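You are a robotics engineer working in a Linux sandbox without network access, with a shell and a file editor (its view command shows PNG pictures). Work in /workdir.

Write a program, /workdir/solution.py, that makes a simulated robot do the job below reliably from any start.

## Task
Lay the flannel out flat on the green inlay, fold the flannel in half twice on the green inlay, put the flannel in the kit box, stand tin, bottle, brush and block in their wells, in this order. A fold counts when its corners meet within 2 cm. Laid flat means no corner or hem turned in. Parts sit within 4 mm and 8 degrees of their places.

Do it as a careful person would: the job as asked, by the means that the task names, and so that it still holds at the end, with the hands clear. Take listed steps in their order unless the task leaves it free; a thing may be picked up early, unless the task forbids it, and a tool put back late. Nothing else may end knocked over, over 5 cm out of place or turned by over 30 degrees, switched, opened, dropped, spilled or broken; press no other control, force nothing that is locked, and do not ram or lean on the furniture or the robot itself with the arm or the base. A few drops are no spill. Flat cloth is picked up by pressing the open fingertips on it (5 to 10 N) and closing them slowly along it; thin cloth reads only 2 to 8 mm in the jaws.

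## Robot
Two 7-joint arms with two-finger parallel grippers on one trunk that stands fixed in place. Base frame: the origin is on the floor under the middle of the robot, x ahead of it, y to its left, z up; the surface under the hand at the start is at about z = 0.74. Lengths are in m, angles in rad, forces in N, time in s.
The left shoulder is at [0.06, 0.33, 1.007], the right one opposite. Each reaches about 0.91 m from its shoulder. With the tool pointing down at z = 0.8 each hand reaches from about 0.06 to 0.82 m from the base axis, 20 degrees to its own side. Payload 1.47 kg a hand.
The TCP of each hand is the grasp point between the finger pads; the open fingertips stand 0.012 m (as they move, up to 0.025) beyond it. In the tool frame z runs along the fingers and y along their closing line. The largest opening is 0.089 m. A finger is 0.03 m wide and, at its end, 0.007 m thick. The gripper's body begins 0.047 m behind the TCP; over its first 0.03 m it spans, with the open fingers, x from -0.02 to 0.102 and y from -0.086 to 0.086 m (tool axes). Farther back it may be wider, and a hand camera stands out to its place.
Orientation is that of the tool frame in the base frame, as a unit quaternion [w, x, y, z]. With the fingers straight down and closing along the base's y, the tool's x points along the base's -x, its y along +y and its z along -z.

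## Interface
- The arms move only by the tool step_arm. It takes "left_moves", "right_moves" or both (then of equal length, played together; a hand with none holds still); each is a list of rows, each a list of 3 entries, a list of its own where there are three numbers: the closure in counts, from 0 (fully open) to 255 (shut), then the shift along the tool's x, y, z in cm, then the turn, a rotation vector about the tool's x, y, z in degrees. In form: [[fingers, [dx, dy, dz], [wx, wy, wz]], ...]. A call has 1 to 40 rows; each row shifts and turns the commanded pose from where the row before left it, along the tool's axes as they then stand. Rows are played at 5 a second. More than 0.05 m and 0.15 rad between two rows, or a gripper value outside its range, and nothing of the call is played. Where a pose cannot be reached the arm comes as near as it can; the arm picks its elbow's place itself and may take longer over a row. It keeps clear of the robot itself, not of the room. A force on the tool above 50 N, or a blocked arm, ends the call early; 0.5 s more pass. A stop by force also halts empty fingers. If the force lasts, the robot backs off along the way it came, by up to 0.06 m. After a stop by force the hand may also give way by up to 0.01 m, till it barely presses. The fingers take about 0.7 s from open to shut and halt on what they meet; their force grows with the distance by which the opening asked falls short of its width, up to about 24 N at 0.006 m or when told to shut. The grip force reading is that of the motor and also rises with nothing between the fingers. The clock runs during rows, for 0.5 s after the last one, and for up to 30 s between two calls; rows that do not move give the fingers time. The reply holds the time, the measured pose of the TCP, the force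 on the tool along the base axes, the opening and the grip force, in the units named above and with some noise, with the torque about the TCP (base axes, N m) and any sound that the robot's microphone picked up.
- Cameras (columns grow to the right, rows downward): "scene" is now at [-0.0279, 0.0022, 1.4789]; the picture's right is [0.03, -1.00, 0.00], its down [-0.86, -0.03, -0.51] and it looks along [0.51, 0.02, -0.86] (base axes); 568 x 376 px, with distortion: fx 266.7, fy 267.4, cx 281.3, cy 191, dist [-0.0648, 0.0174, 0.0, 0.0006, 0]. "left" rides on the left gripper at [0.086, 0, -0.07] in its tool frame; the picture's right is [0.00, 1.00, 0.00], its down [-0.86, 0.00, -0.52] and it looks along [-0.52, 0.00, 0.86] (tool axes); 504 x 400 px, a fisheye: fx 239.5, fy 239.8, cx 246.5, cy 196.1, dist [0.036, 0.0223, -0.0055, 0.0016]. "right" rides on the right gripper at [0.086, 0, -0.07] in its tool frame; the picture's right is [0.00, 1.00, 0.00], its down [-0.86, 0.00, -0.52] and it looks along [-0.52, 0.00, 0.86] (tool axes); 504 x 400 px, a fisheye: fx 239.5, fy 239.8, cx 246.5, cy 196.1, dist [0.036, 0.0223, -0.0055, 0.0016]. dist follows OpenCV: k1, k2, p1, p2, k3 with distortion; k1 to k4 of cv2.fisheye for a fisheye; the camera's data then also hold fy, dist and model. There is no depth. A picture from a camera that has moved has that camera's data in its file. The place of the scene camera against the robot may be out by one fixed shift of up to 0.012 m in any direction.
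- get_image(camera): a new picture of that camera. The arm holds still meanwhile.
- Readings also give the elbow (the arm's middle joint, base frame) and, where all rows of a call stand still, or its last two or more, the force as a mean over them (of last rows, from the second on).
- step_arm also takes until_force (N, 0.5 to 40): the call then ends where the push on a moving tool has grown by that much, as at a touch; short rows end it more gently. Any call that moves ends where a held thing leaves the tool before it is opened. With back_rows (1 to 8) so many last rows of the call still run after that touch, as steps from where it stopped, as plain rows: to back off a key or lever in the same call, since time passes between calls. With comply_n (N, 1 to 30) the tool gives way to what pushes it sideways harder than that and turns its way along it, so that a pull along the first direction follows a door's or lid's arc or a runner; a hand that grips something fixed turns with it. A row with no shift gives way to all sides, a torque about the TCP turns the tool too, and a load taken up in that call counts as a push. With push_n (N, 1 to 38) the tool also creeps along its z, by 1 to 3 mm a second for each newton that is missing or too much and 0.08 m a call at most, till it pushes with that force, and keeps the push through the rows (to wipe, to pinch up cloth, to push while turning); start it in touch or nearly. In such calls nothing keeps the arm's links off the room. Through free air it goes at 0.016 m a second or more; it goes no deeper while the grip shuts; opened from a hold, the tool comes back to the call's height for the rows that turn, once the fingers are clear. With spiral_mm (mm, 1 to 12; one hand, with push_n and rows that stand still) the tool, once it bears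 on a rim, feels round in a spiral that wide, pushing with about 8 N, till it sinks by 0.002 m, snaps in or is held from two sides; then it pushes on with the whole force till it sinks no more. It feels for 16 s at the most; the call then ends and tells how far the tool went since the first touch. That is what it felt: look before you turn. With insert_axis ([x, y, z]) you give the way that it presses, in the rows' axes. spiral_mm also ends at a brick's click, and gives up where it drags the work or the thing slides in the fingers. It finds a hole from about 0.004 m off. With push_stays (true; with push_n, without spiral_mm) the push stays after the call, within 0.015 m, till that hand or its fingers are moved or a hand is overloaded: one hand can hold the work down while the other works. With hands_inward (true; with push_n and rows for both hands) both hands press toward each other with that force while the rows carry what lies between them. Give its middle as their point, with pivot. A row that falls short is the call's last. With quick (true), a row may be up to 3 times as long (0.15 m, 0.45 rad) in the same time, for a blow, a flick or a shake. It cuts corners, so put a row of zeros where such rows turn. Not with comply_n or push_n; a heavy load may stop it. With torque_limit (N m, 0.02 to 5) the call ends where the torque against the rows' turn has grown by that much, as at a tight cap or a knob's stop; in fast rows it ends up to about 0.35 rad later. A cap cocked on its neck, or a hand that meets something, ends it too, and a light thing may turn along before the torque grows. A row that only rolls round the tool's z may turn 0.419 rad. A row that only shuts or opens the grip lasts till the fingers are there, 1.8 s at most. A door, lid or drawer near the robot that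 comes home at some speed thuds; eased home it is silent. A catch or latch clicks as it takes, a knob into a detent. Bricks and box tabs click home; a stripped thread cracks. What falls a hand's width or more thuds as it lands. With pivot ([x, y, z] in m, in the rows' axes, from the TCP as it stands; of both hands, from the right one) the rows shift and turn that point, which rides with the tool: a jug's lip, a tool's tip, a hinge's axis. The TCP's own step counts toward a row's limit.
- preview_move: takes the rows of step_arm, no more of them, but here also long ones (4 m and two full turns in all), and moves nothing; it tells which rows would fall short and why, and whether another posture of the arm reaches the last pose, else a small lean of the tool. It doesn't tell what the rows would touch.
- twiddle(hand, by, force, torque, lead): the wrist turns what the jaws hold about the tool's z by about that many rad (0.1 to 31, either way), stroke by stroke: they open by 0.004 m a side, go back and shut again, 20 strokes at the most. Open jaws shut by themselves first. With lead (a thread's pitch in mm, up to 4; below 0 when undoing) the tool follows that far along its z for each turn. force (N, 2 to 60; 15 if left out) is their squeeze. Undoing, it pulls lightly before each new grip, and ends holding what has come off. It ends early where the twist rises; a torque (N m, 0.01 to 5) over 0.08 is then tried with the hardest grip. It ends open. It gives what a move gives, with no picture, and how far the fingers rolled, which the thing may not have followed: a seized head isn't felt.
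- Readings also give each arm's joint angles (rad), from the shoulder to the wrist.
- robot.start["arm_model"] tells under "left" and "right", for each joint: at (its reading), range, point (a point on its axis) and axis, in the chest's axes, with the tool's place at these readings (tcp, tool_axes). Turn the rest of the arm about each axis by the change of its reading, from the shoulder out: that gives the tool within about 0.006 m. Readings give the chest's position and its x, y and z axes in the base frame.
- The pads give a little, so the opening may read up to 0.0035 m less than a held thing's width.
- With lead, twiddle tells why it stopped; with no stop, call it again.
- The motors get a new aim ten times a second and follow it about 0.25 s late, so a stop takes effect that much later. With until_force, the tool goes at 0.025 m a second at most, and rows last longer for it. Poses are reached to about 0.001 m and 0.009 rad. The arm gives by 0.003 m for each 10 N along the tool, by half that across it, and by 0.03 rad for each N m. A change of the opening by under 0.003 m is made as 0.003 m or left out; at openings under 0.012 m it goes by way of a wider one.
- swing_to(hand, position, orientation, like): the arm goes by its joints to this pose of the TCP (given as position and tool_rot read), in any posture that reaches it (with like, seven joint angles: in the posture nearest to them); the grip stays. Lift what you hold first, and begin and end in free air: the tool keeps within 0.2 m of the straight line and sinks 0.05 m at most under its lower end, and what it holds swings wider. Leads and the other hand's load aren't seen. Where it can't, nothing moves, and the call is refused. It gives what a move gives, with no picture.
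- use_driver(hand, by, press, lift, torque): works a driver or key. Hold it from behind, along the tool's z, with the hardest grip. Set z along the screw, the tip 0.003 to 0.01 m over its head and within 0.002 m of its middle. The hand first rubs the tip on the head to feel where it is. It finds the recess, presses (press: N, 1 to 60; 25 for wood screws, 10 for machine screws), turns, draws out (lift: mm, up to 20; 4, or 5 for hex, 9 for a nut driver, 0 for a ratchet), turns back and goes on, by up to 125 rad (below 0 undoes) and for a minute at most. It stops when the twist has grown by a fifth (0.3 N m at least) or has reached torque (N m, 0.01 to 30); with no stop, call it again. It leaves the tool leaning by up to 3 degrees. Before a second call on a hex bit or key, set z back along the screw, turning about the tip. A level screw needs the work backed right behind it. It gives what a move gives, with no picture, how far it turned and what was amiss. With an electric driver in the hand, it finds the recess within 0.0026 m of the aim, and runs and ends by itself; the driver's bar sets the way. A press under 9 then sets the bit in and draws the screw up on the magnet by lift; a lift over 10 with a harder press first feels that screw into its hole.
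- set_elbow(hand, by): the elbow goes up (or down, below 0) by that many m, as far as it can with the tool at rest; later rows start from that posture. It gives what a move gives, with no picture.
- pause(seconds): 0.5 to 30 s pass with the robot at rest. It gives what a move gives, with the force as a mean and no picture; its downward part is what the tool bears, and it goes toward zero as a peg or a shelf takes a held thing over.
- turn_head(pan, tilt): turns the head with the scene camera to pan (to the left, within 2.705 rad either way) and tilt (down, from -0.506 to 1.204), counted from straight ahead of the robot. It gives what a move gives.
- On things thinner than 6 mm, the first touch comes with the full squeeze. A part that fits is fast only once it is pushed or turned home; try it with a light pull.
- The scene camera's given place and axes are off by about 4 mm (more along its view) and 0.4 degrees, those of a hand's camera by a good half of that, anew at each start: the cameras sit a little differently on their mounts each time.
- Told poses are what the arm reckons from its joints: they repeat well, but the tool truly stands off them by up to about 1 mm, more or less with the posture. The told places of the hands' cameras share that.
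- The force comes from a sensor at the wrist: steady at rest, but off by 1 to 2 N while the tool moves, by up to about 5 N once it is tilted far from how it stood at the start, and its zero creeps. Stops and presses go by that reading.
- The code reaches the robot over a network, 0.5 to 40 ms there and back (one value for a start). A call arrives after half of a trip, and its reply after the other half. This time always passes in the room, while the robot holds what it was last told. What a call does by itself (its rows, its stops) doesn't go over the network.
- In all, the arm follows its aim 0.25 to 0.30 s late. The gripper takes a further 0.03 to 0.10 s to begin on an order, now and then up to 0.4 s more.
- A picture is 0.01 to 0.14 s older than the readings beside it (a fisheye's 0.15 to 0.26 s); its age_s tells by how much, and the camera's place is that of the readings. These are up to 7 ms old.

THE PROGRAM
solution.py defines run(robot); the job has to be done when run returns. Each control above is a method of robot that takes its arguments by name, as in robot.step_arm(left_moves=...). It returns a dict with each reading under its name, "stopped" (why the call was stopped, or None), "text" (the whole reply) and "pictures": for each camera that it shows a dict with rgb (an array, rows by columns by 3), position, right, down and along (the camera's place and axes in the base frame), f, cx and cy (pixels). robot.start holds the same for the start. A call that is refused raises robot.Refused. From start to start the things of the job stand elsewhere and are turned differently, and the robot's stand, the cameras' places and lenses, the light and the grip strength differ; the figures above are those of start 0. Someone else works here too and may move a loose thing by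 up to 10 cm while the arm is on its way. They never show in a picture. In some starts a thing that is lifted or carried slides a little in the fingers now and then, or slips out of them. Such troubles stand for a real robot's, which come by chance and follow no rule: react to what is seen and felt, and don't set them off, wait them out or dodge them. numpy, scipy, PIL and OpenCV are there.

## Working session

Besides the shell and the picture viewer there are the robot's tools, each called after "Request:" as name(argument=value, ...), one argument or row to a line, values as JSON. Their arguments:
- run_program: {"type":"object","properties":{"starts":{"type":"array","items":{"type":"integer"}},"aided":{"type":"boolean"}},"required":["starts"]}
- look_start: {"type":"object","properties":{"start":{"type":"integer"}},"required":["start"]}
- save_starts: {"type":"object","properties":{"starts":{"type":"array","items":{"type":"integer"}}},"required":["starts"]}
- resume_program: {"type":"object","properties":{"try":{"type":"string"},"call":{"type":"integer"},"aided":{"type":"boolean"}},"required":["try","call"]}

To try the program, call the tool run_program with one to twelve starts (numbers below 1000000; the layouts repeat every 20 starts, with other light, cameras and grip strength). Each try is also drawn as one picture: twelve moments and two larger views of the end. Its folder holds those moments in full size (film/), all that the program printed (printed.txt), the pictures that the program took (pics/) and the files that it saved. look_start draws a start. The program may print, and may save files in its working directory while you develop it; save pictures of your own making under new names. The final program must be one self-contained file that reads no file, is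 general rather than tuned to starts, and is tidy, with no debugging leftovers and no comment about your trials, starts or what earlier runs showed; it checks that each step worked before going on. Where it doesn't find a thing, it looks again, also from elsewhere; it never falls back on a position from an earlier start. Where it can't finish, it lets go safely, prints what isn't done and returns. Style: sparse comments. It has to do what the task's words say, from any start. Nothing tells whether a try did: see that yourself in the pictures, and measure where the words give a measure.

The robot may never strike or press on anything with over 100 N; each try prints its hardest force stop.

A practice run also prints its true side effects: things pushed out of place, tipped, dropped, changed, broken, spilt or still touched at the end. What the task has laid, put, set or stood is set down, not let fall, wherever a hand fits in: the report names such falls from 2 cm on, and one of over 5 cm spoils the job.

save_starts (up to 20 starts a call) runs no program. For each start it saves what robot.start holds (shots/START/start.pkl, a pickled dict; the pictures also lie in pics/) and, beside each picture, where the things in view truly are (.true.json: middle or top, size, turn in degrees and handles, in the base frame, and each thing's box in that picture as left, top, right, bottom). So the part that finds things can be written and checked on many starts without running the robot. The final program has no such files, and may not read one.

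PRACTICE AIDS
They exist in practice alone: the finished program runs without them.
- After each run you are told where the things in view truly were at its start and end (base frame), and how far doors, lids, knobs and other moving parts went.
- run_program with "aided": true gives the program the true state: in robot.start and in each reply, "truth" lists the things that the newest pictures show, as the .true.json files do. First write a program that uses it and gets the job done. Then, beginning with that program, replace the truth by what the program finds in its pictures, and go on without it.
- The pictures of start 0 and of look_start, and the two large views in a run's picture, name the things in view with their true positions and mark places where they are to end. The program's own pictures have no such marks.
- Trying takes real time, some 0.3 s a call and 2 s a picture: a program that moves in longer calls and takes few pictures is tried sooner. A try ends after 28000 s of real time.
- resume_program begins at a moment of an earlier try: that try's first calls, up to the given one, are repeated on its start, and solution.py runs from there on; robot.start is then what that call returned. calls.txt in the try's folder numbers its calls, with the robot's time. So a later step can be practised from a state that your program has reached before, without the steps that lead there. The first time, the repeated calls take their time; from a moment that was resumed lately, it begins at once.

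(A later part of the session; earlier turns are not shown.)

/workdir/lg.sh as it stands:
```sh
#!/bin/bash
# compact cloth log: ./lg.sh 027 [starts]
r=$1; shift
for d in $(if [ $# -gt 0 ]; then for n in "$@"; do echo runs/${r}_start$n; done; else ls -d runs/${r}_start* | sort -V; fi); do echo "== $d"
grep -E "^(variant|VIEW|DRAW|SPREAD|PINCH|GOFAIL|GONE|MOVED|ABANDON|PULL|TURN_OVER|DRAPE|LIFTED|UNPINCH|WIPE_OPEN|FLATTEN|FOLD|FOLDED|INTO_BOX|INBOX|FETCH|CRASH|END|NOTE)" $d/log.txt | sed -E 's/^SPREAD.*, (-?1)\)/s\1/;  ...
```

```bash
cd /workdir; cat src/85_flannel.py
```

```text
CORNER = 0.024
HOOK = 0.0115
EDGE = 0.02
APART = 15.0
# Ways of the fingertips while they lay hanging cloth down: distance along the table, and height.
LAY_FOLD = [(-0.24, 0.175), (-0.24, 0.147), (-0.225, 0.135), (-0.15, 0.122), (-0.08, 0.08), (-0.025, 0.033), (0.0, 0.008)]
LAY_IN_BOX = [(-0.115, 0.095), (-0.05, 0.06), (-0.016, 0.035), (0.004, 0.014)]
PATIENCE = 1500
FLIPS = [(0, 0), (0, 180), (180, 0), (180, 180)]


def fold_path(mid, angle, roll, scale=1.0):
    """The path that lays two hanging halves down with their fold at a place."""
    return [(mid + u * toward(angle - 90), scale * z, angle, roll * ramp(u, -0.2, -0.025)) for u, z in LAY_FOLD]


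def ridge(a, b):
    """Pairs of spots to pinch just within two hems, each pair a little deeper."""
    return [(a - inset * unit(a - b), b + inset * unit(a - b)) for inset in (0.013, 0.018, 0.024)]


class Flannel:
    """Lays the flannel flat, folds it twice and puts it in the box."""

    def __init__(self, scene):
        self.scene, self.table, self.rig = scene, scene.table, scene.rig
        self.hands = Pincers(scene)
        self.home = self.work_place()
        self.let_go_at, self.thick = [], []

    def work_place(self):
        """The middle of the flat flannel: as near to the right hand as the things beside the inlay allow."""
        edge = np.array([(x, -SIDE / 2, self.table.z + 0.02) for x in np.linspace(-0.17, 0.19, 19)])
        for dy in np.arange(-0.03, 0.0701, 0.01):
            home = self.table.mid + (np.clip(0.47 - self.table.mid[0], -0.06, -0.01), dy)
            if self.scene.distance(edge + at(home, 0)).min() > 0.055:
                break
        return home

    def see(self, hand, xy, height=0.42, thickness=0.003):
        """The silhouette from straight above a place, and whether all of it shows."""
        for heading in (0, -90 * SIDES[hand], 90 * SIDES[hand]):
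            cam = self.table.view(hand, xy - 0.1 * height * toward(heading), height, heading, 10.0, 0.04)
            if cam:
                mask, known = cloth_plan(self.table, cam, thickness)
                if mask.sum() * self.table.grid.cell ** 2 < 0.002:
                    break
                return Shape(self.table.grid, mask), not (grow(mask, 2) & ~known).any()
        return None, False

    def overview(self, xy=None, height=0.42, thickness=0.003):
        """The whole silhouette, looked for in other places too if it isn't at the expected one."""
        spots = [self.home if xy is None else xy, self.table.mid + (0, 0.15), self.scene.box.mid, self.table.mid]
        for spot in spots:
            for _ in range(3):
                hand = 'left' if spot[1] > self.table.low[1] + 0.08 else 'right'
                self.table.park(*set(HANDS) - {hand})
                shape, whole = self.see(hand, spot, height, thickness)
                if shape is None:
                    break
                if whole and norm(shape.mid - spot) < 0.25 * height:
                    return shape
                spot, height = shape.mid, 0.46
            if shape:
                return shape
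        raise Trouble('the flannel is not to be seen')

    def closer(self, shape, hand, tip):
        """The silhouette and a tip of it as a hovering hand sees them; no tip if it has gone."""
        mask, known = cloth_plan(self.table, self.table.look(hand))
        near = known & (np.linalg.norm(self.table.grid.xy - tip, axis=-1) < 0.09)
        if not (mask & near).any():
            return shape, None
        shape = Shape(self.table.grid, largest(np.where(near, mask, shape.mask)))
        for places, reach in (([place for place, _, _ in shape.tips(155)], 0.03), (shape.line, 0.02)):
            seen = min(places, key=lambda place: norm(place - tip), default=tip + 1)
            if norm(seen - tip) < reach:
                return shape, seen
        return shape, None

    def unmoved(self, shape, poses, thickness=0.003):
        """Whether the hovering hands see the flannel where it was."""
        for hand, (p, _) in poses.items():
            mask, known = cloth_plan(self.table, self.table.look(hand), thickness)
            near = known & (np.linalg.norm(self.table.grid.xy - p[:2], axis=-1) < 0.11)
            if shrink((mask ^ shape.mask) & near, round(650 * thickness)).sum() * self.table.grid.cell ** 2 > 0.00015:
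                return False
        return True

    def pinch_tips(self, shape, tips, offsets, headings, share, **options):
        """Pinch the flannel at some offsets from its tips, as seen from close by."""
        def poses(deeper):
            spots = {h: shape.pinch_near(tips[h] + offsets[h], across(toward(headings[h])), PINCH, share) for h in tips}
            return {h: self.hands.pose(h, xy + deeper * unit(shape.mid - xy), 0.004, headings[h]) for h, xy in spots.items()}

        tips = dict(tips)
        if not self.hands.hover(poses(0.0)):
            return False
        for hand in tips:
            shape, tips[hand] = self.closer(shape, hand, tips[hand])
            if tips[hand] is None:
                return False
        return self.hands.pinch([poses(deeper) for deeper in (0.0, 0.005, 0.011, 0.018)], 8, **options)

    def is_thin(self, hand):
        return self.rig.width(hand) < TWO_LAYERS

    def draw_out(self, shape, tips):
        """Hang the flannel from the first thin tip that the left hand can take and draw it out across the inlay."""
        hands, way = self.hands, toward(58)
        start = self.home + (-0.12, -0.16)
        for (tip, inward, _), skew, flip in itertools.product(tips, (0, 20, -20), (0, 180)):
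            heading = bearing(-inward) + flip + skew
            try:
                pinch = {'left': hands.pose('left', tip + 0.02 * inward, 0.004, heading)}
                stages = [hands.raised(pinch, 0.2)] + [
                    {'left': hands.pose('left', start + u * way, z, 58 + flip + skew)}
                    for u, z in ((0.0, 0.445), (0.13, 0.36), (0.39, 0.045), (0.45, 0.011))]
            except Unreachable:
                continue
            if abs(wrap(heading - self.rig.azimuth('left', tip))) < 160 and hands.feasible(stages, pinch):
                taken = self.is_thin if len(self.thick) < 2 else None
                if not self.pinch_tips(shape, {'left': tip}, {'left': 0.0}, {'left': heading}, 0.62, taken=taken):
                    self.thick.append(tip)
                    return False
                self.thick = []
                return hands.go(stages, 0.04)
        return False

    def over_edge(self, end, drop, width):
        """Paths that let hanging cloth down before the table and draw it over the edge, which unrolls its corners."""
        edge, paths = self.table.low[0] - EDGE, []
        for shift in (0.0, -0.04, -0.08, 0.04):
            def place(x):
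                return np.array([x, end[1] + shift * np.clip((end[0] - x) / (end[0] - edge), 0, 1)])

            flank = np.array([at(place(x) - (0, width / 2), self.table.z + 0.01) for x in np.linspace(edge, end[0], 20)])
            if shift > 0 or self.scene.distance(flank).min() > 0.015:
                stations = [(edge - 0.04, drop + 0.06, 1), (edge - 0.04, drop - 0.05, 1), (edge + 0.35 * drop, 0.55 * drop, 0.7),
                            (min(edge + drop, end[0] - 0.06), 0.25 * drop, 0.3), (end[0] - 0.028, 0.028, 0), (end[0], 0.006, 0)]
                paths += [[(place(x), z, 90, roll * share) for x, z, share in stations] for roll in (10, 28)]
        return paths

    def paths(self, end, side, drop=0.29, width=SIDE):
        """Paths that lay hanging cloth out to an end, ahead (side 1) or toward the robot, the best first."""
        shoulder = self.rig.chain['right'].point[0]
        farthest = shoulder[0] + np.sqrt(0.79 ** 2 - (end[1] - 0.13 - shoulder[1]) ** 2)
        run = np.array([np.clip(end[0] - side * (drop + 0.14), 0.24, farthest) - end[0], 0.0])
        way = [(1.0, drop + 0.075), (0.98, drop + 0.02), (0.55, drop - 0.055), (0.3, 0.42 * drop), (0.08, 0.022), (0.0, 0.005)]
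        flat = [[(end + share * u * run, z, 90, 0.0) for u, z in way] for share in (1.0, 0.85)]
        return self.over_edge(end, drop, width) + flat if side > 0 else flat

    def hang_and_lay(self, paths, widest):
        """Lift what both hands hold, take up the slack between them and lay it out."""
        hands, rig = self.hands, self.rig
        hold = Hold(hands.poses())
        span = hold.span - 0.01
        widest = max(widest, hold.span)
        path = hands.choose(paths, widest=widest)[0]
        hold.span = span
        if path is None or not hands.go(hands.hoist(hold, path), 0.04, rest=2):
            return False
        before, hold.span = norm(rig.place('left') - rig.place('right')), widest
        rig.move(hands.ways(hands.along(hold, path[:1])), 0.02, until_force=2.0)
        hold.span = span + norm(rig.place('left') - rig.place('right')) - before - 0.002
        if not hands.holding() or not hands.go(hands.along(hold, path)):
            return False
        self.let_go_at = [rig.place(h)[:2] for h in HANDS]
        return True

    def spread_end(self, side):
        middle = np.clip(0.46 + 0.08 * side, self.table.mid[0] - 0.055, self.table.mid[0] + 0.05)
        return np.array([middle + side * 0.113, self.home[1]])

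    def spread(self, shape, tips, inward, headings, side):
        """Hang the flannel from the ends of a hem, lay it out and smooth those corners outward."""
        hands = self.hands
        taken = self.is_thin if shape.area < 0.55 * SIDE ** 2 else None
        if not self.pinch_tips(shape, tips, {h: CORNER * inward[h] for h in HANDS}, headings, 0.5, staying=inward, taken=taken):
            return False
        if not self.hang_and_lay(self.paths(self.spread_end(side), side), SIDE - 0.02):
            return False
        hands.press(HANDS, [0] + OPENING, 5, {h: 0.5 * unit((-side, -SIDES[h])) for h in HANDS})
        hands.rise(HANDS)
        return True

    def likely_corners(self, shape):
        """The tips of a heap, first those that are near and look right-angled at any scale."""
        def cost(tip):
            misfit = sum(abs(shape.cover(tip[0], radius) - 0.24) for radius in (0.03, 0.06, 0.09))
            held = any(norm(tip[0] - spot) < 0.12 for spot in self.let_go_at)
            return misfit + 0.5 * tip[0][0] + 0.2 * held + sum(norm(tip[0] - spot) < 0.07 for spot in self.thick)

        return sorted(shape.tips(), key=cost)

    def shoulders(self, shape, held):
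        """Places on the hems that run from the far tip of a drawn-out flannel, short of where they turn into its flanks."""
        reach = np.linalg.norm(shape.line - held, axis=1)
        far = shape.line[np.argmax(reach)]
        aside = (shape.line - held) @ across(unit(far - held))
        usable = (np.linalg.norm(shape.line - far, axis=1) > 0.11) & (reach > reach.max() - 0.15)
        found = []
        for side in (1, -1):
            score = np.where(usable & (side * aside > 0), side * aside + 0.45 * reach, 0)
            shoulder = shape.line[np.argmax(score)]
            if score.any():
                found.append((side * aside[np.argmax(score)], shape.nearest(shoulder + 0.008 * unit(far - shoulder))))
        return [place for _, place in sorted(found, key=lambda pair: -pair[0])]

    def open_heap(self, shape):
        """Draw the flannel out by a corner, take a hem across from it, and spread it between the two."""
        hands = self.hands
        tips = self.likely_corners(shape)
        for last in (False, True):
            if not self.draw_out(shape, tips):
                return False
            held = self.rig.place('left')[:2]
            views = (self.table.view('right', held + offset, 0.34, -45, 0.0, 0.04) for offset in ((-0.11, -0.33), (-0.1, -0.38)))
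            cam = next(filter(None, views), None)
            mask = cloth_plan(self.table, cam)[0] if cam else None
            if cam is None or mask.sum() < 500:
                return False
            shape = Shape(self.table.grid, mask)
            tips = sorted(shape.tips(150), key=lambda tip: -norm(tip[0] - held))
            if last or not tips or norm(tips[0][0] - held) > 0.32:
                break
            hands.release(['left'], 0.02 * toward(58))
            self.table.park('right')
        end = np.array([np.clip(0.57, self.table.mid[0] + 0.07, self.table.mid[0] + 0.17), self.home[1] + 0.03])
        paths = self.paths(end, 1, 0.31, 0.37)
        for tip in self.shoulders(shape, held):
            heading = self.second_heading(tip, paths)
            if heading is not None and self.pinch_tips(shape, {'right': tip}, {'right': 0.0}, {'right': heading}, 0.55):
                if self.hang_and_lay(paths, 0.35):
                    hands.release(HANDS, (0.02, 0.0))
                    return True
                break
        return False

    def second_heading(self, tip, paths):
        """How the right hand can pinch a tip, so that both hands can then lay the flannel out."""
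        hands, options = self.hands, {}
        for heading in bearing(self.rig.place('left')[:2] - tip) + np.array([0, 180]):
            try:
                options[heading] = {'left': hands.poses()['left'], 'right': hands.pose('right', tip, 0.004, heading)}
            except Unreachable:
                pass
        path, k = hands.choose(paths, options.values(), widest=0.35)
        return path and list(options)[k]

    def hems(self, shape, quad):
        """Pairs of tips that look like the two ends of one hem, the likeliest first."""
        corners = [(shape.nearest(corner), unit(quad.mid - corner), 90 + 2500 * gap) for corner, gap in zip(quad.corners, quad.gaps)]
        tips = shape.tips(130) if shape.area < 0.75 * SIDE ** 2 else []
        tips += [corner for corner in corners if all(norm(corner[0] - tip[0]) > 0.03 for tip in tips)]
        found = []
        for a, b in itertools.combinations(tips, 2):
            length, bulge = norm(a[0] - b[0]), shape.bulge(a[0], b[0])
            held = sum(norm(end[0] - spot) < 0.07 for end in (a, b) for spot in self.let_go_at)
            if 0.23 < length < 0.335 and bulge < 0.04 and (held < 2 or shape.area > 0.8 * SIDE ** 2):
                cost = 8 * abs(length - SIDE + 0.004) + 6 * bulge + (abs(a[2] - 92) + abs(b[2] - 92)) / 200 + 0.2 * held
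                found.append((cost, a, b))
        return [(a, b) for _, a, b in sorted(found, key=lambda hem: hem[0])]

    def plan_spread(self, shape, hems, sides=(1, -1)):
        """The first hem that the hands can take and lay out to one of some sides, as the arguments of spread."""
        hands = self.hands
        for ends in hems:
            for a, b in sorted((ends, ends[::-1]), key=lambda pair: pair[1][0][1] - pair[0][0][1]):
                e = unit(a[0] - b[0])
                side = 1 if across(e) @ (shape.mid - a[0]) > 0 else -1
                if side not in sides or abs(wrap(bearing(e) - 90)) > 115:
                    continue
                tips, inward, options = {'left': a[0], 'right': b[0]}, {}, []
< truncated lines 275-359 >
...t(HANDS) - {hand})
            if abs(wrap(bearing(out) + by - self.rig.azimuth(hand, start))) < 150 and hands.feasible(
                    [{hand: (p + at(0.035 * out, 0), R, 0.08)}], down):
                if hands.hover(down, 0.014) and self.unmoved(shape, down):
                    self.rig.move(hands.ways([down]), 0.03)
                    hands.wipe(hand, out)
                return

    def wipe_corners(self, shape, places):
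        """Wipe the corners at some places, each for as long as it helps."""
        quad = Quad(shape)
        for place in places:
            for _ in range(3):
                before = quad.gaps[quad.corner_at(place)]
                self.wipe_open(shape, quad, quad.corner_at(place))
                shape = self.overview()
                quad = Quad(shape)
                if not 0.008 < quad.gaps[quad.corner_at(place)] < before - 0.003:
                    break
        return shape

    def suspects(self, quad):
        """The corners that seem to be turned in, or whose hem does, the worst first."""
        lack = quad.gaps + 0.7 * np.maximum(SIDE - 0.011 - np.minimum(quad.sides, np.roll(quad.sides, 1)), 0)
        return [quad.corners[k] for k in np.argsort(-lack) if lack[k] > 0.0085]

    def turn_over(self, shape, place):
        """Lay the flannel on its other face, where what was turned under at a corner can be wiped open."""
        quad = Quad(shape)
        k = quad.corner_at(place)
        for hem in sorted((k, k - 1), key=lambda i: -abs(quad.middles[i][0] - quad.mid[0])):
            a, b = sorted((shape.nearest(0.27 * quad.corners[(hem + i) % 4] + 0.73 * quad.corners[(hem + j) % 4])
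                           for i, j in ((0, -1), (1, 2))), key=lambda end: -end[1])
            side = -1 if across(a - b) @ (quad.mid - a) > 0 else 1
            end = self.spread_end(-side) + (side * 0.226, 0)
            if self.drape(shape, ridge(a, b), self.paths(end, side, 0.21), (0.02 * side, 0)):
                self.let_go_at = [self.rig.place(h)[:2] for h in HANDS]
                shape = self.overview()
                quad = Quad(shape)
                trailing = np.argsort(side * quad.corners[:, 0])[:2]
                blunt = [i for i in trailing if quad.gaps[i] > 0.008]
                return self.wipe_corners(shape, quad.corners[blunt or trailing])
            shape = self.overview()
            if not self.is_open(shape):
                break
        return shape

    def fetch(self, shape):
        """Take the flannel up by its middle, to lay it anew on the inlay."""
        hands, grid = self.hands, self.table.grid
        hand = 'left' if shape.mid[1] > self.table.low[1] + 0.1 else 'right'
        inside = np.minimum(ndimage.distance_transform_edt(shape.mask) * grid.cell, 0.03)[shape.mask]
        spots = grid.xy[shape.mask]
        level = np.minimum(self.scene.distance(np.c_[spots, np.full(len(spots), self.table.z + Box.RIM)]), 0.022)
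        spot = spots[np.argmax(inside + level - 0.02 * np.linalg.norm(spots - shape.mid, axis=1))]
        for heading in self.rig.azimuth(hand, spot) + np.array([0, 60, -60, 120, -120]):
            over, down, high = ({hand: hands.pose(hand, spot, z, heading)} for z in (0.034, 0.021, 0.2))
            if hands.feasible([hands.raised(over, 0.05), high], over) and hands.hover(over):
                self.rig.move(hands.ways([over]), 0.03)
                self.rig.move(hands.ways([down, hands.raised(down, -0.02)]), 0.005, until_force=4)
                hands.pinch([{hand: hands.poses()[hand]}] * 2, 8)
                hands.go([high])
                return

    def is_open(self, shape):
        quad = Quad(shape)
        on_inlay = all(self.table.on_inlay(corner, -0.008) for corner in quad.corners)
        return on_inlay and shape.area > 0.7 * SIDE ** 2 and quad.sides.min() > 0.215 and quad.blunt < 0.06

    def is_flat(self, shape, leeway=1.0):
        quad = Quad(shape)
        misfits = np.abs(quad.sides - SIDE).max(), quad.blunt, quad.stray, np.ptp(quad.diagonals)
        return np.all(np.less(misfits, leeway * np.array([0.014, 0.009, 0.012, 0.02])))

    def smooth(self, shape):
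        """Wipe open what is turned in on top, and pull out the pleats."""
        if Quad(shape).blunt < HOOK:
            shape = self.stretch(shape)
        quad = Quad(shape)
        if shape.area > 0.82 * SIDE ** 2 and quad.blunt > 0.0085:
            shape = self.wipe_corners(shape, quad.corners[quad.gaps > max(0.0085, 0.6 * quad.blunt)])
            if Quad(shape).blunt < min(HOOK, quad.blunt - 0.003):
                shape = self.stretch(shape)
        return shape

    def flatten(self, shape):
        """Work the flannel until it lies flat and square; gives its silhouette."""
        spreads = remedies = failures = 0
        while self.rig.now['t'] < PATIENCE:
            try:
                plan = None
                if self.is_open(shape):
                    shape = self.smooth(shape)
                    if self.is_open(shape) and self.is_flat(shape, 1 + 0.08 * remedies):
                        return shape
                    remedies += 1
                if self.is_open(shape) and shape.area > 0.82 * SIDE ** 2:
                    quad, spreads = Quad(shape), 0
                    sound = [(a, b) for a, b in self.hems(shape, quad) if max(a[2], b[2]) < 118 and norm(a[0] - b[0]) > 0.28]
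                    plan = remedies % 2 and self.plan_spread(shape, sound, [1])
                    if not plan:
                        shape = self.turn_over(shape, (self.suspects(quad) or quad.corners)[0])
                if not plan and failures < 2 and shape.area > (0.42, 0.6, 9)[spreads] * SIDE ** 2:
                    plan = self.plan_spread(shape, self.hems(shape, Quad(shape)))
                spreads = spreads + 1 if plan else 0
                if plan:
                    done = self.spread(shape, *plan)
                elif failures < 4 and self.table.on_inlay(shape.mid, 0.04):
                    done = self.open_heap(shape)
                else:
                    done = self.fetch(shape)
            except Unreachable:
                done = False
            failures = 0 if done else (failures + 1) % 5
            if not done:
                self.hands.abandon(self.home)
            shape = self.overview()
        raise Trouble('the flannel does not lie flat')

    def drape(self, shape, spots, paths, onward, double=False):
        """Pinch a ridge up between two spots, lay the flannel along one of some paths, and let it go."""
        hands, e, options = self.hands, unit(np.subtract(*spots[0])), []
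        apart = APART if double else 0.0
        for flips in [(0, 180)] if double else FLIPS:
            try:
                options.append([{h: hands.pose(h, xy, 0.003, bearing(e) + flip, -SIDES[h] * apart * e)
                                 for h, xy, flip in zip(HANDS, ends, flips)} for ends in spots])
            except Unreachable:
                pass
        path, k = hands.choose(paths, [tries[0] for tries in options], apart)
        if path is None:
            return False
        ready = hands.hover(options[k][0], WIDEST if double else PINCH) and self.unmoved(shape, options[k][0], 0.003 + 0.002 * double)
        if ready and (hands.gather(options[k]) if double else hands.pinch(options[k], 9)):
            hold, path = Hold(hands.poses(), apart), hands.choose(paths, apart=apart)[0]
            if path and hands.go(hands.hoist(hold, path), 0.03, rest=2) and hands.go(hands.along(hold, path), 0.028):
                hands.release(HANDS, onward)
                return True
        hands.abandon(self.home)
        return False

    def fold_once(self, shape):
        quad = Quad(shape)
        k = quad.facing(toward(88))
        ends = quad.middles[[k, k - 2]] + 0.004 * across(unit(quad.middles[k] - quad.mid))
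        mid, onward = self.home + (0.01, 0) + 0.06 * toward(-65), toward(-65)
        self.drape(shape, ridge(*ends), [fold_path(mid, 25, 15)], 0.02 * onward)
        return self.overview(mid - 0.06 * onward, 0.42, 0.005)

    def fold_twice(self, shape):
        quad = Quad(shape)
        k = min(np.argsort(quad.sides)[2:], key=lambda side: -quad.middles[side] @ toward(115))
        e = across(unit(quad.middles[k - 1] - quad.middles[k - 3]))
        e *= np.sign(e @ toward(115))
        hem, fold = (quad.middles[i] + 0.001 * across(e) for i in (k, k - 2))
        spots = [(hem - inset * e, fold + 0.013 * e) for inset in (0.015, 0.01)]
        mid = np.array([max(0.52, self.table.low[0] + 0.17), self.home[1] - 0.05])
        if self.drape(shape, spots, [fold_path(mid, 90, roll, 0.83) for roll in (30, 22, 12, 0)], (0.02, 0), True):
            self.pat(mid + (0.036, 0), toward(90))
        return self.overview(mid - (0.035, 0), 0.26, 0.006)

    def astride(self, mid, e, z):
        """Poses of both hands near the two ends of a line across the folded flannel."""
        return {h: self.hands.pose(h, mid + SIDES[h] * 0.066 * e, z, bearing(SIDES[h] * e), -SIDES[h] * APART * e) for h in HANDS}

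    def pat(self, fold, e):
        """Smooth a standing fold down with the shut fingers."""
        hands = self.hands
        stages = [hands.raised(self.astride(fold + u * across(e), e, 0.004), z, 0.0)
                  for u, z in ((0.035, 0.06), (0.03, 0.022), (0.012, 0.012), (0.004, 0.003))]
        if hands.feasible(stages, margin=-0.006):
            self.rig.move(hands.ways(stages[:1]), 0.03)
            self.rig.move(hands.ways(stages[1:]), 0.012, rest=1)
            hands.lift(HANDS, 0.07)

    def is_folded(self, shape, times):
        """Whether the silhouette is about that of a flannel folded so many times."""
        quad = Quad(shape)
        short, long = np.sort(quad.sides).reshape(2, 2)
        if times == 2:
            return short[0] > 0.135 and long[1] < 0.19 and shape.area > 0.2 * SIDE ** 2
        over = np.r_[2 * (short - SIDE / 2), long - SIDE]
        return over.min() > -0.025 and over.max() < 0.03 and quad.blunt < 0.016 and quad.stray < 0.014

    def loose_corner(self, quad):
        return int(np.argmax(quad.outward @ toward(135)))

    def stagger(self, shape):
        """How far layers of the twice folded flannel stick out, where 1 is the most with corners that meet."""
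        quad = Quad(shape)
        k = self.loose_corner(quad)
        over = quad.sides[[k - 1, k]] - SIDE / 2 - (0.005, 0.0)
        return max(quad.gaps[k] / 0.0072, over.max() / 0.0115)

    def square_up(self, shape):
        """Close the jaws across the four loose corners, which draws the layers together."""
        hands, quad = self.hands, Quad(shape)
        k = self.loose_corner(quad)
        poses = {'left': hands.pose('left', quad.corners[k] - 0.016 * quad.outward[k], 0.005, bearing(-quad.outward[k]))}
        if hands.fits(poses) and hands.hover(poses, SQUARING[0]) and self.unmoved(shape, poses, 0.006):
            hands.descend(poses, SQUARING[0])
            hands.press(['left'], SQUARING, 4)
            hands.lift(['left'], 0.06)
        return self.overview(shape.mid, 0.26, 0.006)

    def fold(self, shape):
        shape = self.fold_once(shape)
        for _ in range(3):
            if self.is_folded(shape, 1):
                shape = self.fold_twice(shape)
        for enough in (0.45, 0.7, 0.9):
            if self.is_folded(shape, 2) and self.stagger(shape) > enough:
                shape = self.square_up(shape)
        return shape

    def way_to_box(self, hold, start, before=(), pinch=None):
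        """Stages that carry the hanging flannel to the box, stages that slide it in over the near rim, and their direction."""
        hands, box = self.hands, self.scene.box
        bay, angles = box.world(Box.BAY), wrap(box.yaw - 85, 90) + 85 + np.array([0, 5, -5, 10, -10])
        margins = [0.006] if pinch else [0.002, -0.006]
        for margin, angle, height, sway, roll in itertools.product(margins, angles, (0.17, 0.22), (0, 10, 18), (0, 15, 30)):
            onward = toward(angle - 90)
            lifted, over = (start, height, hold.angle, roll), (bay + LAY_IN_BOX[0][0] * onward, height, angle, roll)
            try:
                carry = [*before, hands.pair(hold, *lifted), *hands.glide(hold, lifted, over, sway)]
                lay = [hands.pair(hold, bay + u * onward, z, angle, roll * share, sway)
                       for (u, z), share in zip(LAY_IN_BOX, (1.0, 0.6, 0.3, 0.0))]
            except Unreachable:
                continue
            loosened = {h: (p + at(0.037 * onward, 0), R) for h, (p, R) in lay[-1].items()}
            if hands.feasible([*carry, *lay, loosened], pinch, margin):
                return carry, lay, onward
        raise Unreachable('the box is out of reach')

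    def into_box(self, shape):
        """Gather the folded flannel next to its fold, lay it in the box and smooth the gather out."""
        hands, quad = self.hands, Quad(shape)
        k = quad.facing(toward(180))
        e = unit(quad.corners[k] - quad.corners[k - 3])
        back = across(e)
        poses = self.astride(quad.middles[k] + 0.105 * unit(quad.mid - quad.middles[k]), e, 0.006)

        def way(hold, pinch=None):
            return self.way_to_box(hold, hold.mid + 0.04 * back, [hands.pair(hold, hold.mid + 0.02 * back, 0.09, hold.angle)], pinch)

        way(Hold(poses, APART), poses)
        if not (hands.hover(poses, WIDE) and self.unmoved(shape, poses, 0.008) and hands.bunch(poses)):
            return
        hold = Hold(hands.poses(), APART)
        hold.span -= 0.002
        carry, lay, onward = way(hold)
        while hands.go(carry, 0.04):
            if not self.scene.box_moved():
                if hands.go(lay, 0.02, until_force=12):
                    hands.press(HANDS, loosening(0.074), 7, {h: -onward for h in HANDS})
                    hands.lift(HANDS, 0.08)
                break
            now = Hold(hands.poses())
            hold.angle = now.angle
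            carry, lay, onward = self.way_to_box(hold, now.mid)

    def is_in_box(self, shape):
        reach = np.percentile(np.abs(self.scene.box.local(shape.line) - Box.BAY), 96, axis=0)
        return np.all(reach < Box.BAY_HALF + 0.008) and Quad(shape).sides.max() < 0.19 and shape.area > 0.15 * SIDE ** 2

    def put_away(self):
        shape = self.overview()
        for leeway in (1.0, 1.0, 1.1, 1.2, 1.3, 1.5, 2.0):
            shape = self.fold(self.flatten(shape))
            for _ in range(3 * (self.stagger(shape) < leeway)):
                if self.table.on_inlay(shape.mid, 0.06) and self.is_folded(shape, 2):
                    self.scene.find_box()
                    try:
                        self.into_box(shape)
                    finally:
                        self.hands.abandon(self.home)
                    shape = self.overview(self.scene.box.world(Box.BAY), 0.3, 0.012)
                    if self.is_in_box(shape):
                        return
        raise Trouble('the flannel is not folded in the box')
```

```bash
cd /workdir; sed -n 272,362p src/85_flannel.py
```

```text
                if side not in sides or abs(wrap(bearing(e) - 90)) > 115:
                    continue
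                tips, inward, options = {'left': a[0], 'right': b[0]}, {}, []
                for hand, (_, _, angle) in zip(HANDS, (a, b)):
                    slant = np.radians(np.clip(angle, 50, 90) / 2)
                    inward[hand] = side * across(e) * np.sin(slant) - SIDES[hand] * e * np.cos(slant)
                for skew, flips in itertools.product((0, 20, -20), FLIPS):
                    headings = {h: bearing(-inward[h]) + flip + skew * (h == 'right') for h, flip in zip(HANDS, flips)}
                    try:
                        wide, shut = ({h: hands.pose(h, tips[h] + depth * inward[h], 0.004, headings[h]) for h in HANDS}
                                      for depth in (CORNER, CORNER + PINCH / 2))
                    except Unreachable:
                        continue
                    if max(abs(wrap(headings[h] - self.rig.azimuth(h, tips[h]))) for h in HANDS) < 160 and hands.fits(wide):
                        options.append((headings, shut))
                path, k = hands.choose(self.paths(self.spread_end(side), side), [shut for _, shut in options], widest=SIDE - 0.02)
                if path:
                    return tips, inward, options[k][0], side
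        return None

    def pull(self, shape, spots, slide):
        """Press the flannel at two spots and slide the fingers apart; tells whether the hands could."""
        hands = self.hands
        orders = sorted((spots, spots[::-1]), key=lambda ends: ends[1][1] - ends[0][1])
        for apart, turns, ends in itertools.product((0, 12, 22), itertools.product((90, -90, 0, 180), repeat=2), orders):
            e = unit(ends[0] - ends[1])
            if e[1] < -0.3:
                continue
            try:
                down, out, off = ({h: hands.pose(h, xy + SIDES[h] * by * e, 0.003, bearing(e) + twist, apart * toward(-90 * SIDES[h]))
                                   for h, xy, twist in zip(HANDS, ends, turns)} for by in (0, slide, slide + 0.012))
            except Unreachable:
                continue
            if hands.feasible([out, hands.raised(off, 0.02), hands.raised(off, 0.09)], down):
                if hands.hover(down, 0.0) and self.unmoved(shape, down):
                    self.rig.move(hands.ways([down]), 0.03)
                    self.rig.move(hands.ways([down] * 3 + [out] * 3), 0.003, push_n=5)
                    hands.rise(HANDS, {h: 0.012 * SIDES[h] * e for h in HANDS})
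                return True
        return False

    def slack_lines(self, shape):
        """Lines along which the flannel falls short, as (how much, spots at the ends), in the order to pull them."""
        quad = Quad(shape)
        tips = np.array([shape.nearest(corner) for corner in quad.corners])
        corners = tips - 0.026 * quad.outward
        middles = np.array([shape.nearest(middle) for middle in quad.middles])
        lines = [(SIDE - quad.sides[k], corners[[k, k - 3]]) for k in range(4)]
        for a, b in (middles[::2], middles[1::2]):
            lines.append((SIDE - 0.002 - norm(a - b), np.array([a + 0.02 * unit(b - a), b + 0.02 * unit(a - b)])))
        lines = sorted((line for line in lines if line[0] > 0.0095), key=lambda line: -line[0])
        spans = np.linalg.norm(tips[:2] - tips[2:], axis=1)
        if np.ptp(spans) > 0.007:
            k = np.argmin(spans)
            ends = np.where(quad.gaps[:, None] < 0.009, tips - 0.014 * quad.outward, corners)[k::2]
            lines.append((max(1.1 * (quad.diagonals[1 - k] - quad.diagonals[k]) - 0.007, 0.001), ends))
        return lines

    def stretch(self, shape):
        """Pull out pleats and slant, along each line for as long as that helps."""
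        def same(a, b):
            return min(norm(a - b), norm(a - b[::-1])) < 0.09

        done = []
        for _ in range(8):
            lines = [line for line in self.slack_lines(shape) if not any(same(line[1], spots) for spots in done)]
            if not lines or not self.is_open(shape) or Quad(shape).blunt > HOOK + 0.002:
                break
            lack, spots = lines[0]
            if any(self.pull(shape, spots + inward * (shape.mid - spots.mean(0)), lack / 2 + 0.004) for inward in (0, 0.35)):
                shape = self.overview()
            if any(same(spots, ends) and left > 0.65 * lack for left, ends in self.slack_lines(shape)):
                done.append(spots)
                if lack > 0.025 or len(done) > 1:
                    break
        return shape

    def wipe_open(self, shape, quad, k):
        """Pin the flannel with one finger while the other one wipes a turned-in corner outward."""
        hands, out = self.hands, quad.outward[k]
        start = quad.corners[k] - (0.022 + 2 * max(quad.gaps[k], 0.012)) * out
        for hand, by in itertools.product(HANDS if start[1] > self.home[1] else HANDS[::-1], (90, -90)):
            try:
                down = {hand: hands.pose(hand, start, 0.003, bearing(out) + by, 2 * out)}
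            except Unreachable:
                continue
            p, R = down[hand]
            self.table.park(*set(HANDS) - {hand})
            if abs(wrap(bearing(out) + by - self.rig.azimuth(hand, start))) < 150 and hands.feasible(
                    [{hand: (p + at(0.035 * out, 0), R, 0.08)}], down):
                if hands.hover(down, 0.014) and self.unmoved(shape, down):
```

```bash
cd /workdir; ./lg.sh 065 84 85 86 87 | cut -c1-260
```

```text
== runs/065_start84
variant 0 
 44 a.28 [294,132,81,383] [396,174] b113 s25 .27 d [105,153,190,82,258,56]  P [23] D P [33] NOTE E28 
 65 a.39 [401,37,218,303] [425,221] b15 s22 .39 d [200,258,239,197,418,35]  P [2] D P [23] NOTE E28 
 86 a.62 [311,309,72,392] [438,319] b7 s8 .6 d [283,190,304,303,437,132]  s-1 P [2,23] NOTE flat 
 100 a.96 [308,308,295,307] [449,412] b20 s14 .92 d [295,285,297,302,441,391] tuck [29,4,11,7] WIPE  
 109 a.96 [310,308,296,306] [447,415] b7 s9 .93 d [305,301,297,302,441,411] tuck [10,2,8,8] NOTE side 92 12 PL 
 119 a.98 [302,306,313,307] [443,426] b5 s7 .95 d [307,298,305,314,443,422] tuck [10,5,5,7] NOTE side -87 9 PL 
 131 a1.00 [312,309,309,313] [446,433] b7 s5 .97 d [304,306,313,311,447,426] tuck [13,3,5,5] NOTE 142 7 PL 
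 144 a1.02 [312,313,315,312] [446,439] b4 s3 .98 d [313,312,313,314,447,438] tuck [6,4,5,5] FLATTEN 144  NOTE flat 1194 [[0.571,0.346,0.744],[0.604,0.035,0.75],[0.295,-5,0.743],[0.26,0.306,0.741]] P [23,2] NOTE flat DRAPE 153 True 
 156 a.52 [315,159,313,157] [350,354] b3 s3 .5 d [317,7,314,4,316,314]  FOLDED 1 True NOTE gather 162 True [33,43] NOTE flat DRAPE 165 True 
 171 a.25 [164,157,143,154] [222,215] b5 s4 .24 d [6,12,11,8,10,11]  NOTE fold2 xy 11 3d 12 [[-3,0,4],[-3,-6,5],[2,3,12],[4,2,1]] stagger 0.66 
 179 a.25 [151,146,155,159] [211,221] b6 s9 .24 d [4,18,22,11,17,12]  NOTE jog xy 14 3d 22 [[-5,-2,9],[-3,-5,10],[4,7,21],[3,-1,1]] stagger 0.16 MOVED INTO_BOX 184  ABANDON 184 
 190 a.24 [150,144,155,158] [207,222] b8 s11 .24 d [4,18,22,11,17,12]  INBOX False [0.161,0.448] NOTE box xy 14 3d 22 [[-5,-2,9],[-3,-5,10],[4,7,21],[3,-1,1]] False MOVED INTO_BOX 195  ABANDON 195 
 201 a.24 [152,145,154,158] [208,222] b7 s9 .24 d [4,18,22,11,17,12]  INBOX False [0.162,0.449] NOTE box xy 14 3d 22 [[-5,-2,9],[-3,-5,10],[4,7,21],[3,-1,1]] False MOVED INTO_BOX 206  ABANDON 206 
 212 a.24 [149,145,154,158] [207,221] b7 s9 .24 d [4,18,22,11,17,12]  INBOX False [0.162,0.449] NOTE box xy 14 3d 22 [[-5,-2,9],[-3,-5,10],[4,7,21],[3,-1,1]] False P [26] D UNPINCH 230 UNPINCH 230 P [23] D P [79] NOTE E28 
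 249 a.35 [149,231,152,237] [311,241] b13 s10 .34 d [223,20,218,57,242,201]  P [26] D UNPINCH 268 UNPINCH 268 UNPINCH 274 UNPINCH 274 UNPINCH 280 UNPINCH 280 PINCH 280 False [0.0469] DRAW 280 False ABANDON 281 
 284 a.34 [125,307,264,171] [384,192] b99 s33 .34 d [235,32,232,59,260,211]  P [23] D P [23] D P [26] NOTE E28 NOTE trouble Trouble('time') ABANDON 312 END 313 3417 
== runs/065_start85
variant 9 
 44 a.30 [214,251,359,37] [382,215] b68 s22 .3 d [112,199,246,71,304,47]  P [23] D P [21] NOTE E10 
 65 a.64 [291,280,120,361] [407,333] b17 s13 .62 d [246,299,305,115,375,285]  s-1 P [21,28] NOTE flat 
 82 a.82 [292,293,299,243] [407,389] b16 s10 .79 d [246,299,255,226,379,341] tuck [51,16,11,43] WIPE  
 91 a.83 [296,293,301,243] [408,391] b17 s11 .79 d [249,301,255,226,379,345] tuck [52,17,7,44] MOVED WIPE  
 98 a.83 [294,291,301,243] [408,390] b16 s11 .79 d [249,301,255,226,379,345] tuck [52,15,7,42] s1 P [16,23] NOTE E10 
 112 a.99 [307,310,315,301] [433,438] b7 s10 .96 d [310,300,313,313,441,433] tuck [13,4,1,2] NOTE side -88 10 PL 
 124 a.98 [304,309,311,303] [433,435] b7 s10 .95 d [310,300,314,310,440,432] tuck [9,6,0,1] FLATTEN 124  NOTE flat 941 [[0.365,0.181,0.745],[0.675,0.183,0.752],[0.69,-0.116,0.742],[0.376,-0.129,0.743]] P [23,21] NOTE flat DRAPE 133 True 
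 136 a.51 [310,157,312,154] [351,344] b7 s10 .5 d [14,309,22,312,310,311]  FOLDED 1 True NOTE gather 142 True [32,28] NOTE flat DRAPE 145 True 
 151 a.27 [176,155,149,165] [229,227] b9 s6 .26 d [23,14,24,25,21,23]  NOTE fold2 xy 23 3d 25 [[13,3,1],[-9,5,5],[-1,8,16],[-2,-16,11]] stagger 1.76 
 159 a.27 [175,156,150,159] [226,226] b7 s6 .25 d [21,10,22,20,20,25]  NOTE jog xy 22 3d 25 [[11,-3,0],[-8,8,1],[-3,8,10],[-1,-13,12]] stagger 1.62 
 167 a.26 [172,157,151,158] [225,225] b7 s5 .26 d [23,10,22,19,21,24]  NOTE jog xy 23 3d 24 [[12,-4,1],[-8,7,1],[-3,9,9],[-1,-13,12]] stagger 1.40 
 175 a.26 [170,157,151,156] [225,223] b7 s5 .26 d [23,12,23,17,23,25]  NOTE jog xy 23 3d 25 [[10,-6,1],[-8,8,1],[-1,10,11],[-1,-13,13]] stagger 1.22 UNPINCH 183 UNPINCH 183 P [23] D UNPINCH 199 UNPINCH 199 UNPINCH 205 UNPINCH 205 UNPINCH 211 UNPINCH 211 PINCH 
 218 a.20 [193,129,142,127] [239,172] b13 s8 .2 d [87,33,28,89,116,17]  P [28] D P [23] D P [71] NOTE E10 
 250 a.43 [296,278,239,93] [330,267] b32 s25 .41 d [233,306,21,249,264,286]  s-1 UNPINCH 259 UNPINCH 259 UNPINCH 265 UNPINCH 265 UNPINCH 271 UNPINCH 271 PINCH 271 False [21,0.046] ABANDON 275 
 278 a.38 [262,248,215,118] [328,232] b33 s24 .37 d [210,298,21,225,240,278]  P [23] D P [21] NOTE E10 NOTE trouble Trouble('time') ABANDON 296 END 297 3224 
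== runs/065_start86
variant 11 
 43 a.30 [201,235,326,47] [348,214] b52 s19 .29 d [112,191,245,63,294,59]  P [2] D P [2] NOTE E10 
 64 a.75 [296,309,172,331] [428,351] b12 s9 .73 d [308,294,276,167,443,220] tuck [129,18,3,0] s-1 P [2,2] NOTE flat 
 79 a.82 [295,317,227,294] [385,415] b18 s14 .8 d [301,294,277,219,399,369] tuck [37,14,14,5] s1 P [24,24] NOTE E10 
 93 a.90 [314,314,246,308] [438,395] b8 s16 .88 d [311,306,282,266,438,382] tuck [34,10,1,3] NOTE side -90 37 PL 
 105 a.92 [307,311,269,306] [432,411] b6 s9 .91 d [311,306,290,269,438,391] tuck [26,10,0,0] P [24,24] NOTE flat DRAPE 114 True 
 117 a.67 [327,194,302,215] [391,359] b13 s13 .65 d [313,148,293,112,367,285]  WIPE  
 126 a.66 [327,195,300,215] [390,357] b13 s12 .65 d [313,148,293,112,367,285]  WIPE  
 135 a.66 [299,216,327,195] [390,357] b14 s13 .65 d [312,148,292,111,366,284]  TURN_OVER 135  s1 P [16,24] NOTE E10 
 149 a.95 [308,307,302,294] [427,430] b20 s16 .93 d [303,304,293,295,443,401] tuck [14,5,14,27] WIPE  
 158 a.96 [309,304,301,296] [426,430] b13 s12 .93 d [303,304,299,299,443,409] tuck [14,6,13,19] WIPE  
 167 a.95 [309,304,301,296] [425,431] b13 s12 .93 d [303,304,299,299,443,409] tuck [14,6,13,19] s1 ABANDON 170 
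 173 a.95 [308,305,301,294] [426,429] b11 s11 .93 d [303,304,299,299,443,409] tuck [15,5,13,19] NOTE side -91 13 PL 
 183 a.96 [308,303,298,306] [427,432] b13 s11 .94 d [306,304,298,299,442,410] tuck [6,5,13,19] NOTE side 177 11 PL 
 193 a.97 [306,305,304,302] [426,435] b12 s11 .94 d [306,306,302,296,441,415] tuck [7,6,11,17] NOTE side -89 9 PL 
 205 a.98 [311,303,300,311] [430,436] b10 s11 .95 d [307,306,302,306,445,418] tuck [7,5,13,17] NOTE side 178 10 PL 
 215 a.98 [311,303,303,309] [429,438] b12 s10 .95 d [307,306,303,303,444,418] tuck [7,4,11,18] NOTE 45 5 PL 
 225 a.99 [314,307,300,312] [427,445] b11 s12 .97 d [313,311,304,306,445,428] tuck [8,3,13,17] NOTE side -180 10 PL 
 235 a.99 [306,302,309,312] [442,427] b9 s11 .96 d [312,310,305,305,443,429] tuck [7,3,11,14] WIPE  
 244 a.99 [307,301,310,312] [441,429] b8 s11 .96 d [312,310,304,305,443,428] tuck [5,3,12,14] FLATTEN 244  NOTE flat 1575 [[0.714,0.036,0.741],[0.704,0.348,0.745],[0.394,0.342,0.745],[0.409,0.038,0.743]] P [2,2] NOTE flat DRAPE 253 True 
 256 a.51 [152,316,160,310] [352,348] b5 s5 .51 d [315,11,304,38,307,313]  FOLDED 1 True NOTE gather 262 True [92,4] NOTE flat DRAPE 265 True 
 271 a.28 [216,141,151,167] [243,230] b24 s20 .28 d [31,77,28,34,47,63]  NOTE fold2 xy 77 3d 77 [[-10,-6,8],[-32,-28,5],[18,31,4],[23,3,5]] stagger 4.76 P [16] D P [32] NOTE E10 
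 291 a.65 [171,289,289,327] [431,310] b18 s11 .64 d [304,126,300,256,397,295]  s-1 P [24,2] NOTE flat 
 306 a.71 [243,283,222,301] [390,356] b11 s9 .69 d [311,211,294,240,391,363] tuck [12,11,8,6] NOTE side -95 49 PL 
 318 a.84 [307,302,242,289] [417,386] b10 s12 .83 d [295,309,305,238,422,386] tuck [12,4,13,5] NOTE side 87 39 PL 
 328 a.94 [311,291,292,312] [431,421] b8 s11 .93 d [306,295,302,300,439,412] tuck [7,0,11,13] NOTE side -178 15 PL 
 340 a.96 [304,308,303,302] [433,427] b4 s11 .95 d [306,306,312,303,441,427] tuck [4,1,0,11] NOTE side 179 9 PL 
 350 a.96 [303,307,303,302] [432,427] b5 s11 .94 d [306,304,310,304,442,424] tuck [3,2,5,12] NOTE 134 5 PL 
 362 a.98 [305,310,305,303] [430,435] b5 s11 .96 d [310,308,311,305,441,431] tuck [2,1,5,12] FLATTEN 362  NOTE flat 2637 [[0.689,0.352,0.745],[0.684,0.042,0.742],[0.376,0.041,0.743],[0.384,0.352,0.749]] P [2,2] NOTE flat DRAPE 372 True 
 375 a.51 [154,309,156,318] [350,349] b8 s5 .5 d [314,10,311,16,321,304]  FOLDED 1 True NOTE gather 381 True [96,4] NOTE flat DRAPE 384 True 
 390 a.25 [166,152,148,160] [216,226] b14 s12 .25 d [23,7,21,42,23,20]  NOTE fold2 xy 42 3d 42 [[-18,-12,5],[-1,3,3],[0,2,10],[18,9,1]] stagger 1.93 
 398 a.25 [160,150,149,159] [214,222] b9 s10 .24 d [18,8,20,37,19,18]  NOTE jog xy 36 3d 37 [[-15,-10,8],[-1,1,3],[0,1,11],[16,8,1]] stagger 1.28 
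 406 a.25 [157,150,150,159] [213,222] b10 s8 .24 d [17,9,22,35,20,19]  NOTE jog xy 34 3d 35 [[-14,-10,9],[-2,1,7],[1,1,16],[16,7,1]] stagger 1.33 
 414 a.24 [155,148,149,158] [212,220] b8 s6 .24 d [17,11,21,34,20,17]  NOTE jog xy 33 3d 34 [[-14,-10,9],[-1,1,6],[1,1,17],[14,7,1]] stagger 0.84 NOTE bunch 424 True [72,44] NOTE boxmoved 427 False INTO_BOX 430  ABANDON 430 
 433 a.23 [161,148,144,148] [209,215] b11 s12 .24 d [27,5,10,33,30,8]  INBOX True [0.085,0.089] NOTE box xy 32 3d 33 [[-19,-11,16],[4,3,12],[7,4,16],[9,5,6]] True NOTE items 3418 END 447 3462 
== runs/065_start87
variant 7 
 40 a.26 [215,187,299,44] [325,215] b33 s15 .25 d [111,156,188,113,267,69]  P [2] D P [2] NOTE E10 
 61 a.72 [315,313,137,352] [442,336] b11 s8 .7 d [304,303,268,174,429,169] tuck [135,11,9,2] s-1 P [17,24] NOTE flat 
 75 a.96 [312,304,297,305] [442,419] b5 s6 .94 d [299,313,303,304,442,420] tuck [1,3,1,8] NOTE side -88 12 PL 
 87 a.97 [307,303,306,304] [441,421] b4 s9 .94 d [301,311,302,313,446,422] tuck [3,7,1,9] NOTE 139 11 PL 
 103 a1.01 [311,312,310,313] [442,439] b4 s5 .99 d [313,316,311,315,446,441] tuck [1,5,2,6] FLATTEN 103  NOTE flat 691 [[0.281,0.037,0.744],[0.257,0.349,0.741],[0.572,0.375,0.741],[0.595,0.065,0.741]] P [2,2] NOTE flat DRAPE 112 True 
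 115 a.50 [316,157,313,151] [354,347] b11 s8 .5 d [314,2,311,5,314,311]  FOLDED 1 True UNPINCH 124 UNPINCH 124 NOTE gather 127 True [31,27] NOTE flat DRAPE 130 True 
 136 a.26 [161,155,159,157] [225,222] b3 s5 .26 d [11,6,9,10,9,14]  NOTE fold2 xy 14 3d 14 [[-1,3,10],[6,3,2],[0,1,1],[-5,-6,6]] stagger 0.14 NOTE bunch 146 True [0.0109,54] NOTE boxmoved 148 False INTO_BOX 151  ABANDON 151 
 154 a.22 [201,105,115,212] [236,192] b46 s25 .2 d [87,23,46,21,66,68]  INBOX False [0.129,0.089] NOTE box xy 85 3d 87 [[29,31,19],[-25,-35,40],[-17,-15,33],[13,18,19]] False P [2] FETCH 161  ABANDON 164 
 167 a.19 [213,82,174,115] [234,196] b17 s14 .19 d [131,53,158,26,132,154]  P [27] D P [24] D P [17] NOTE E28 GOFAIL 191 [24,17] ABANDON 193 
 200 a.34 [158,281,223,224] [409,180] b65 s23 .33 d [222,23,210,52,225,203]  P [24] D P [27] D P [27] NOTE E10 GOFAIL 225 [27,27] ABANDON 227 
 233 a.29 [142,224,138,241] [327,200] b9 s10 .29 d [191,71,233,82,261,165]  P [27] D P [2] D P [41] NOTE E10 NOTE trouble Trouble('time') ABANDON 263 END 264 3057 
```

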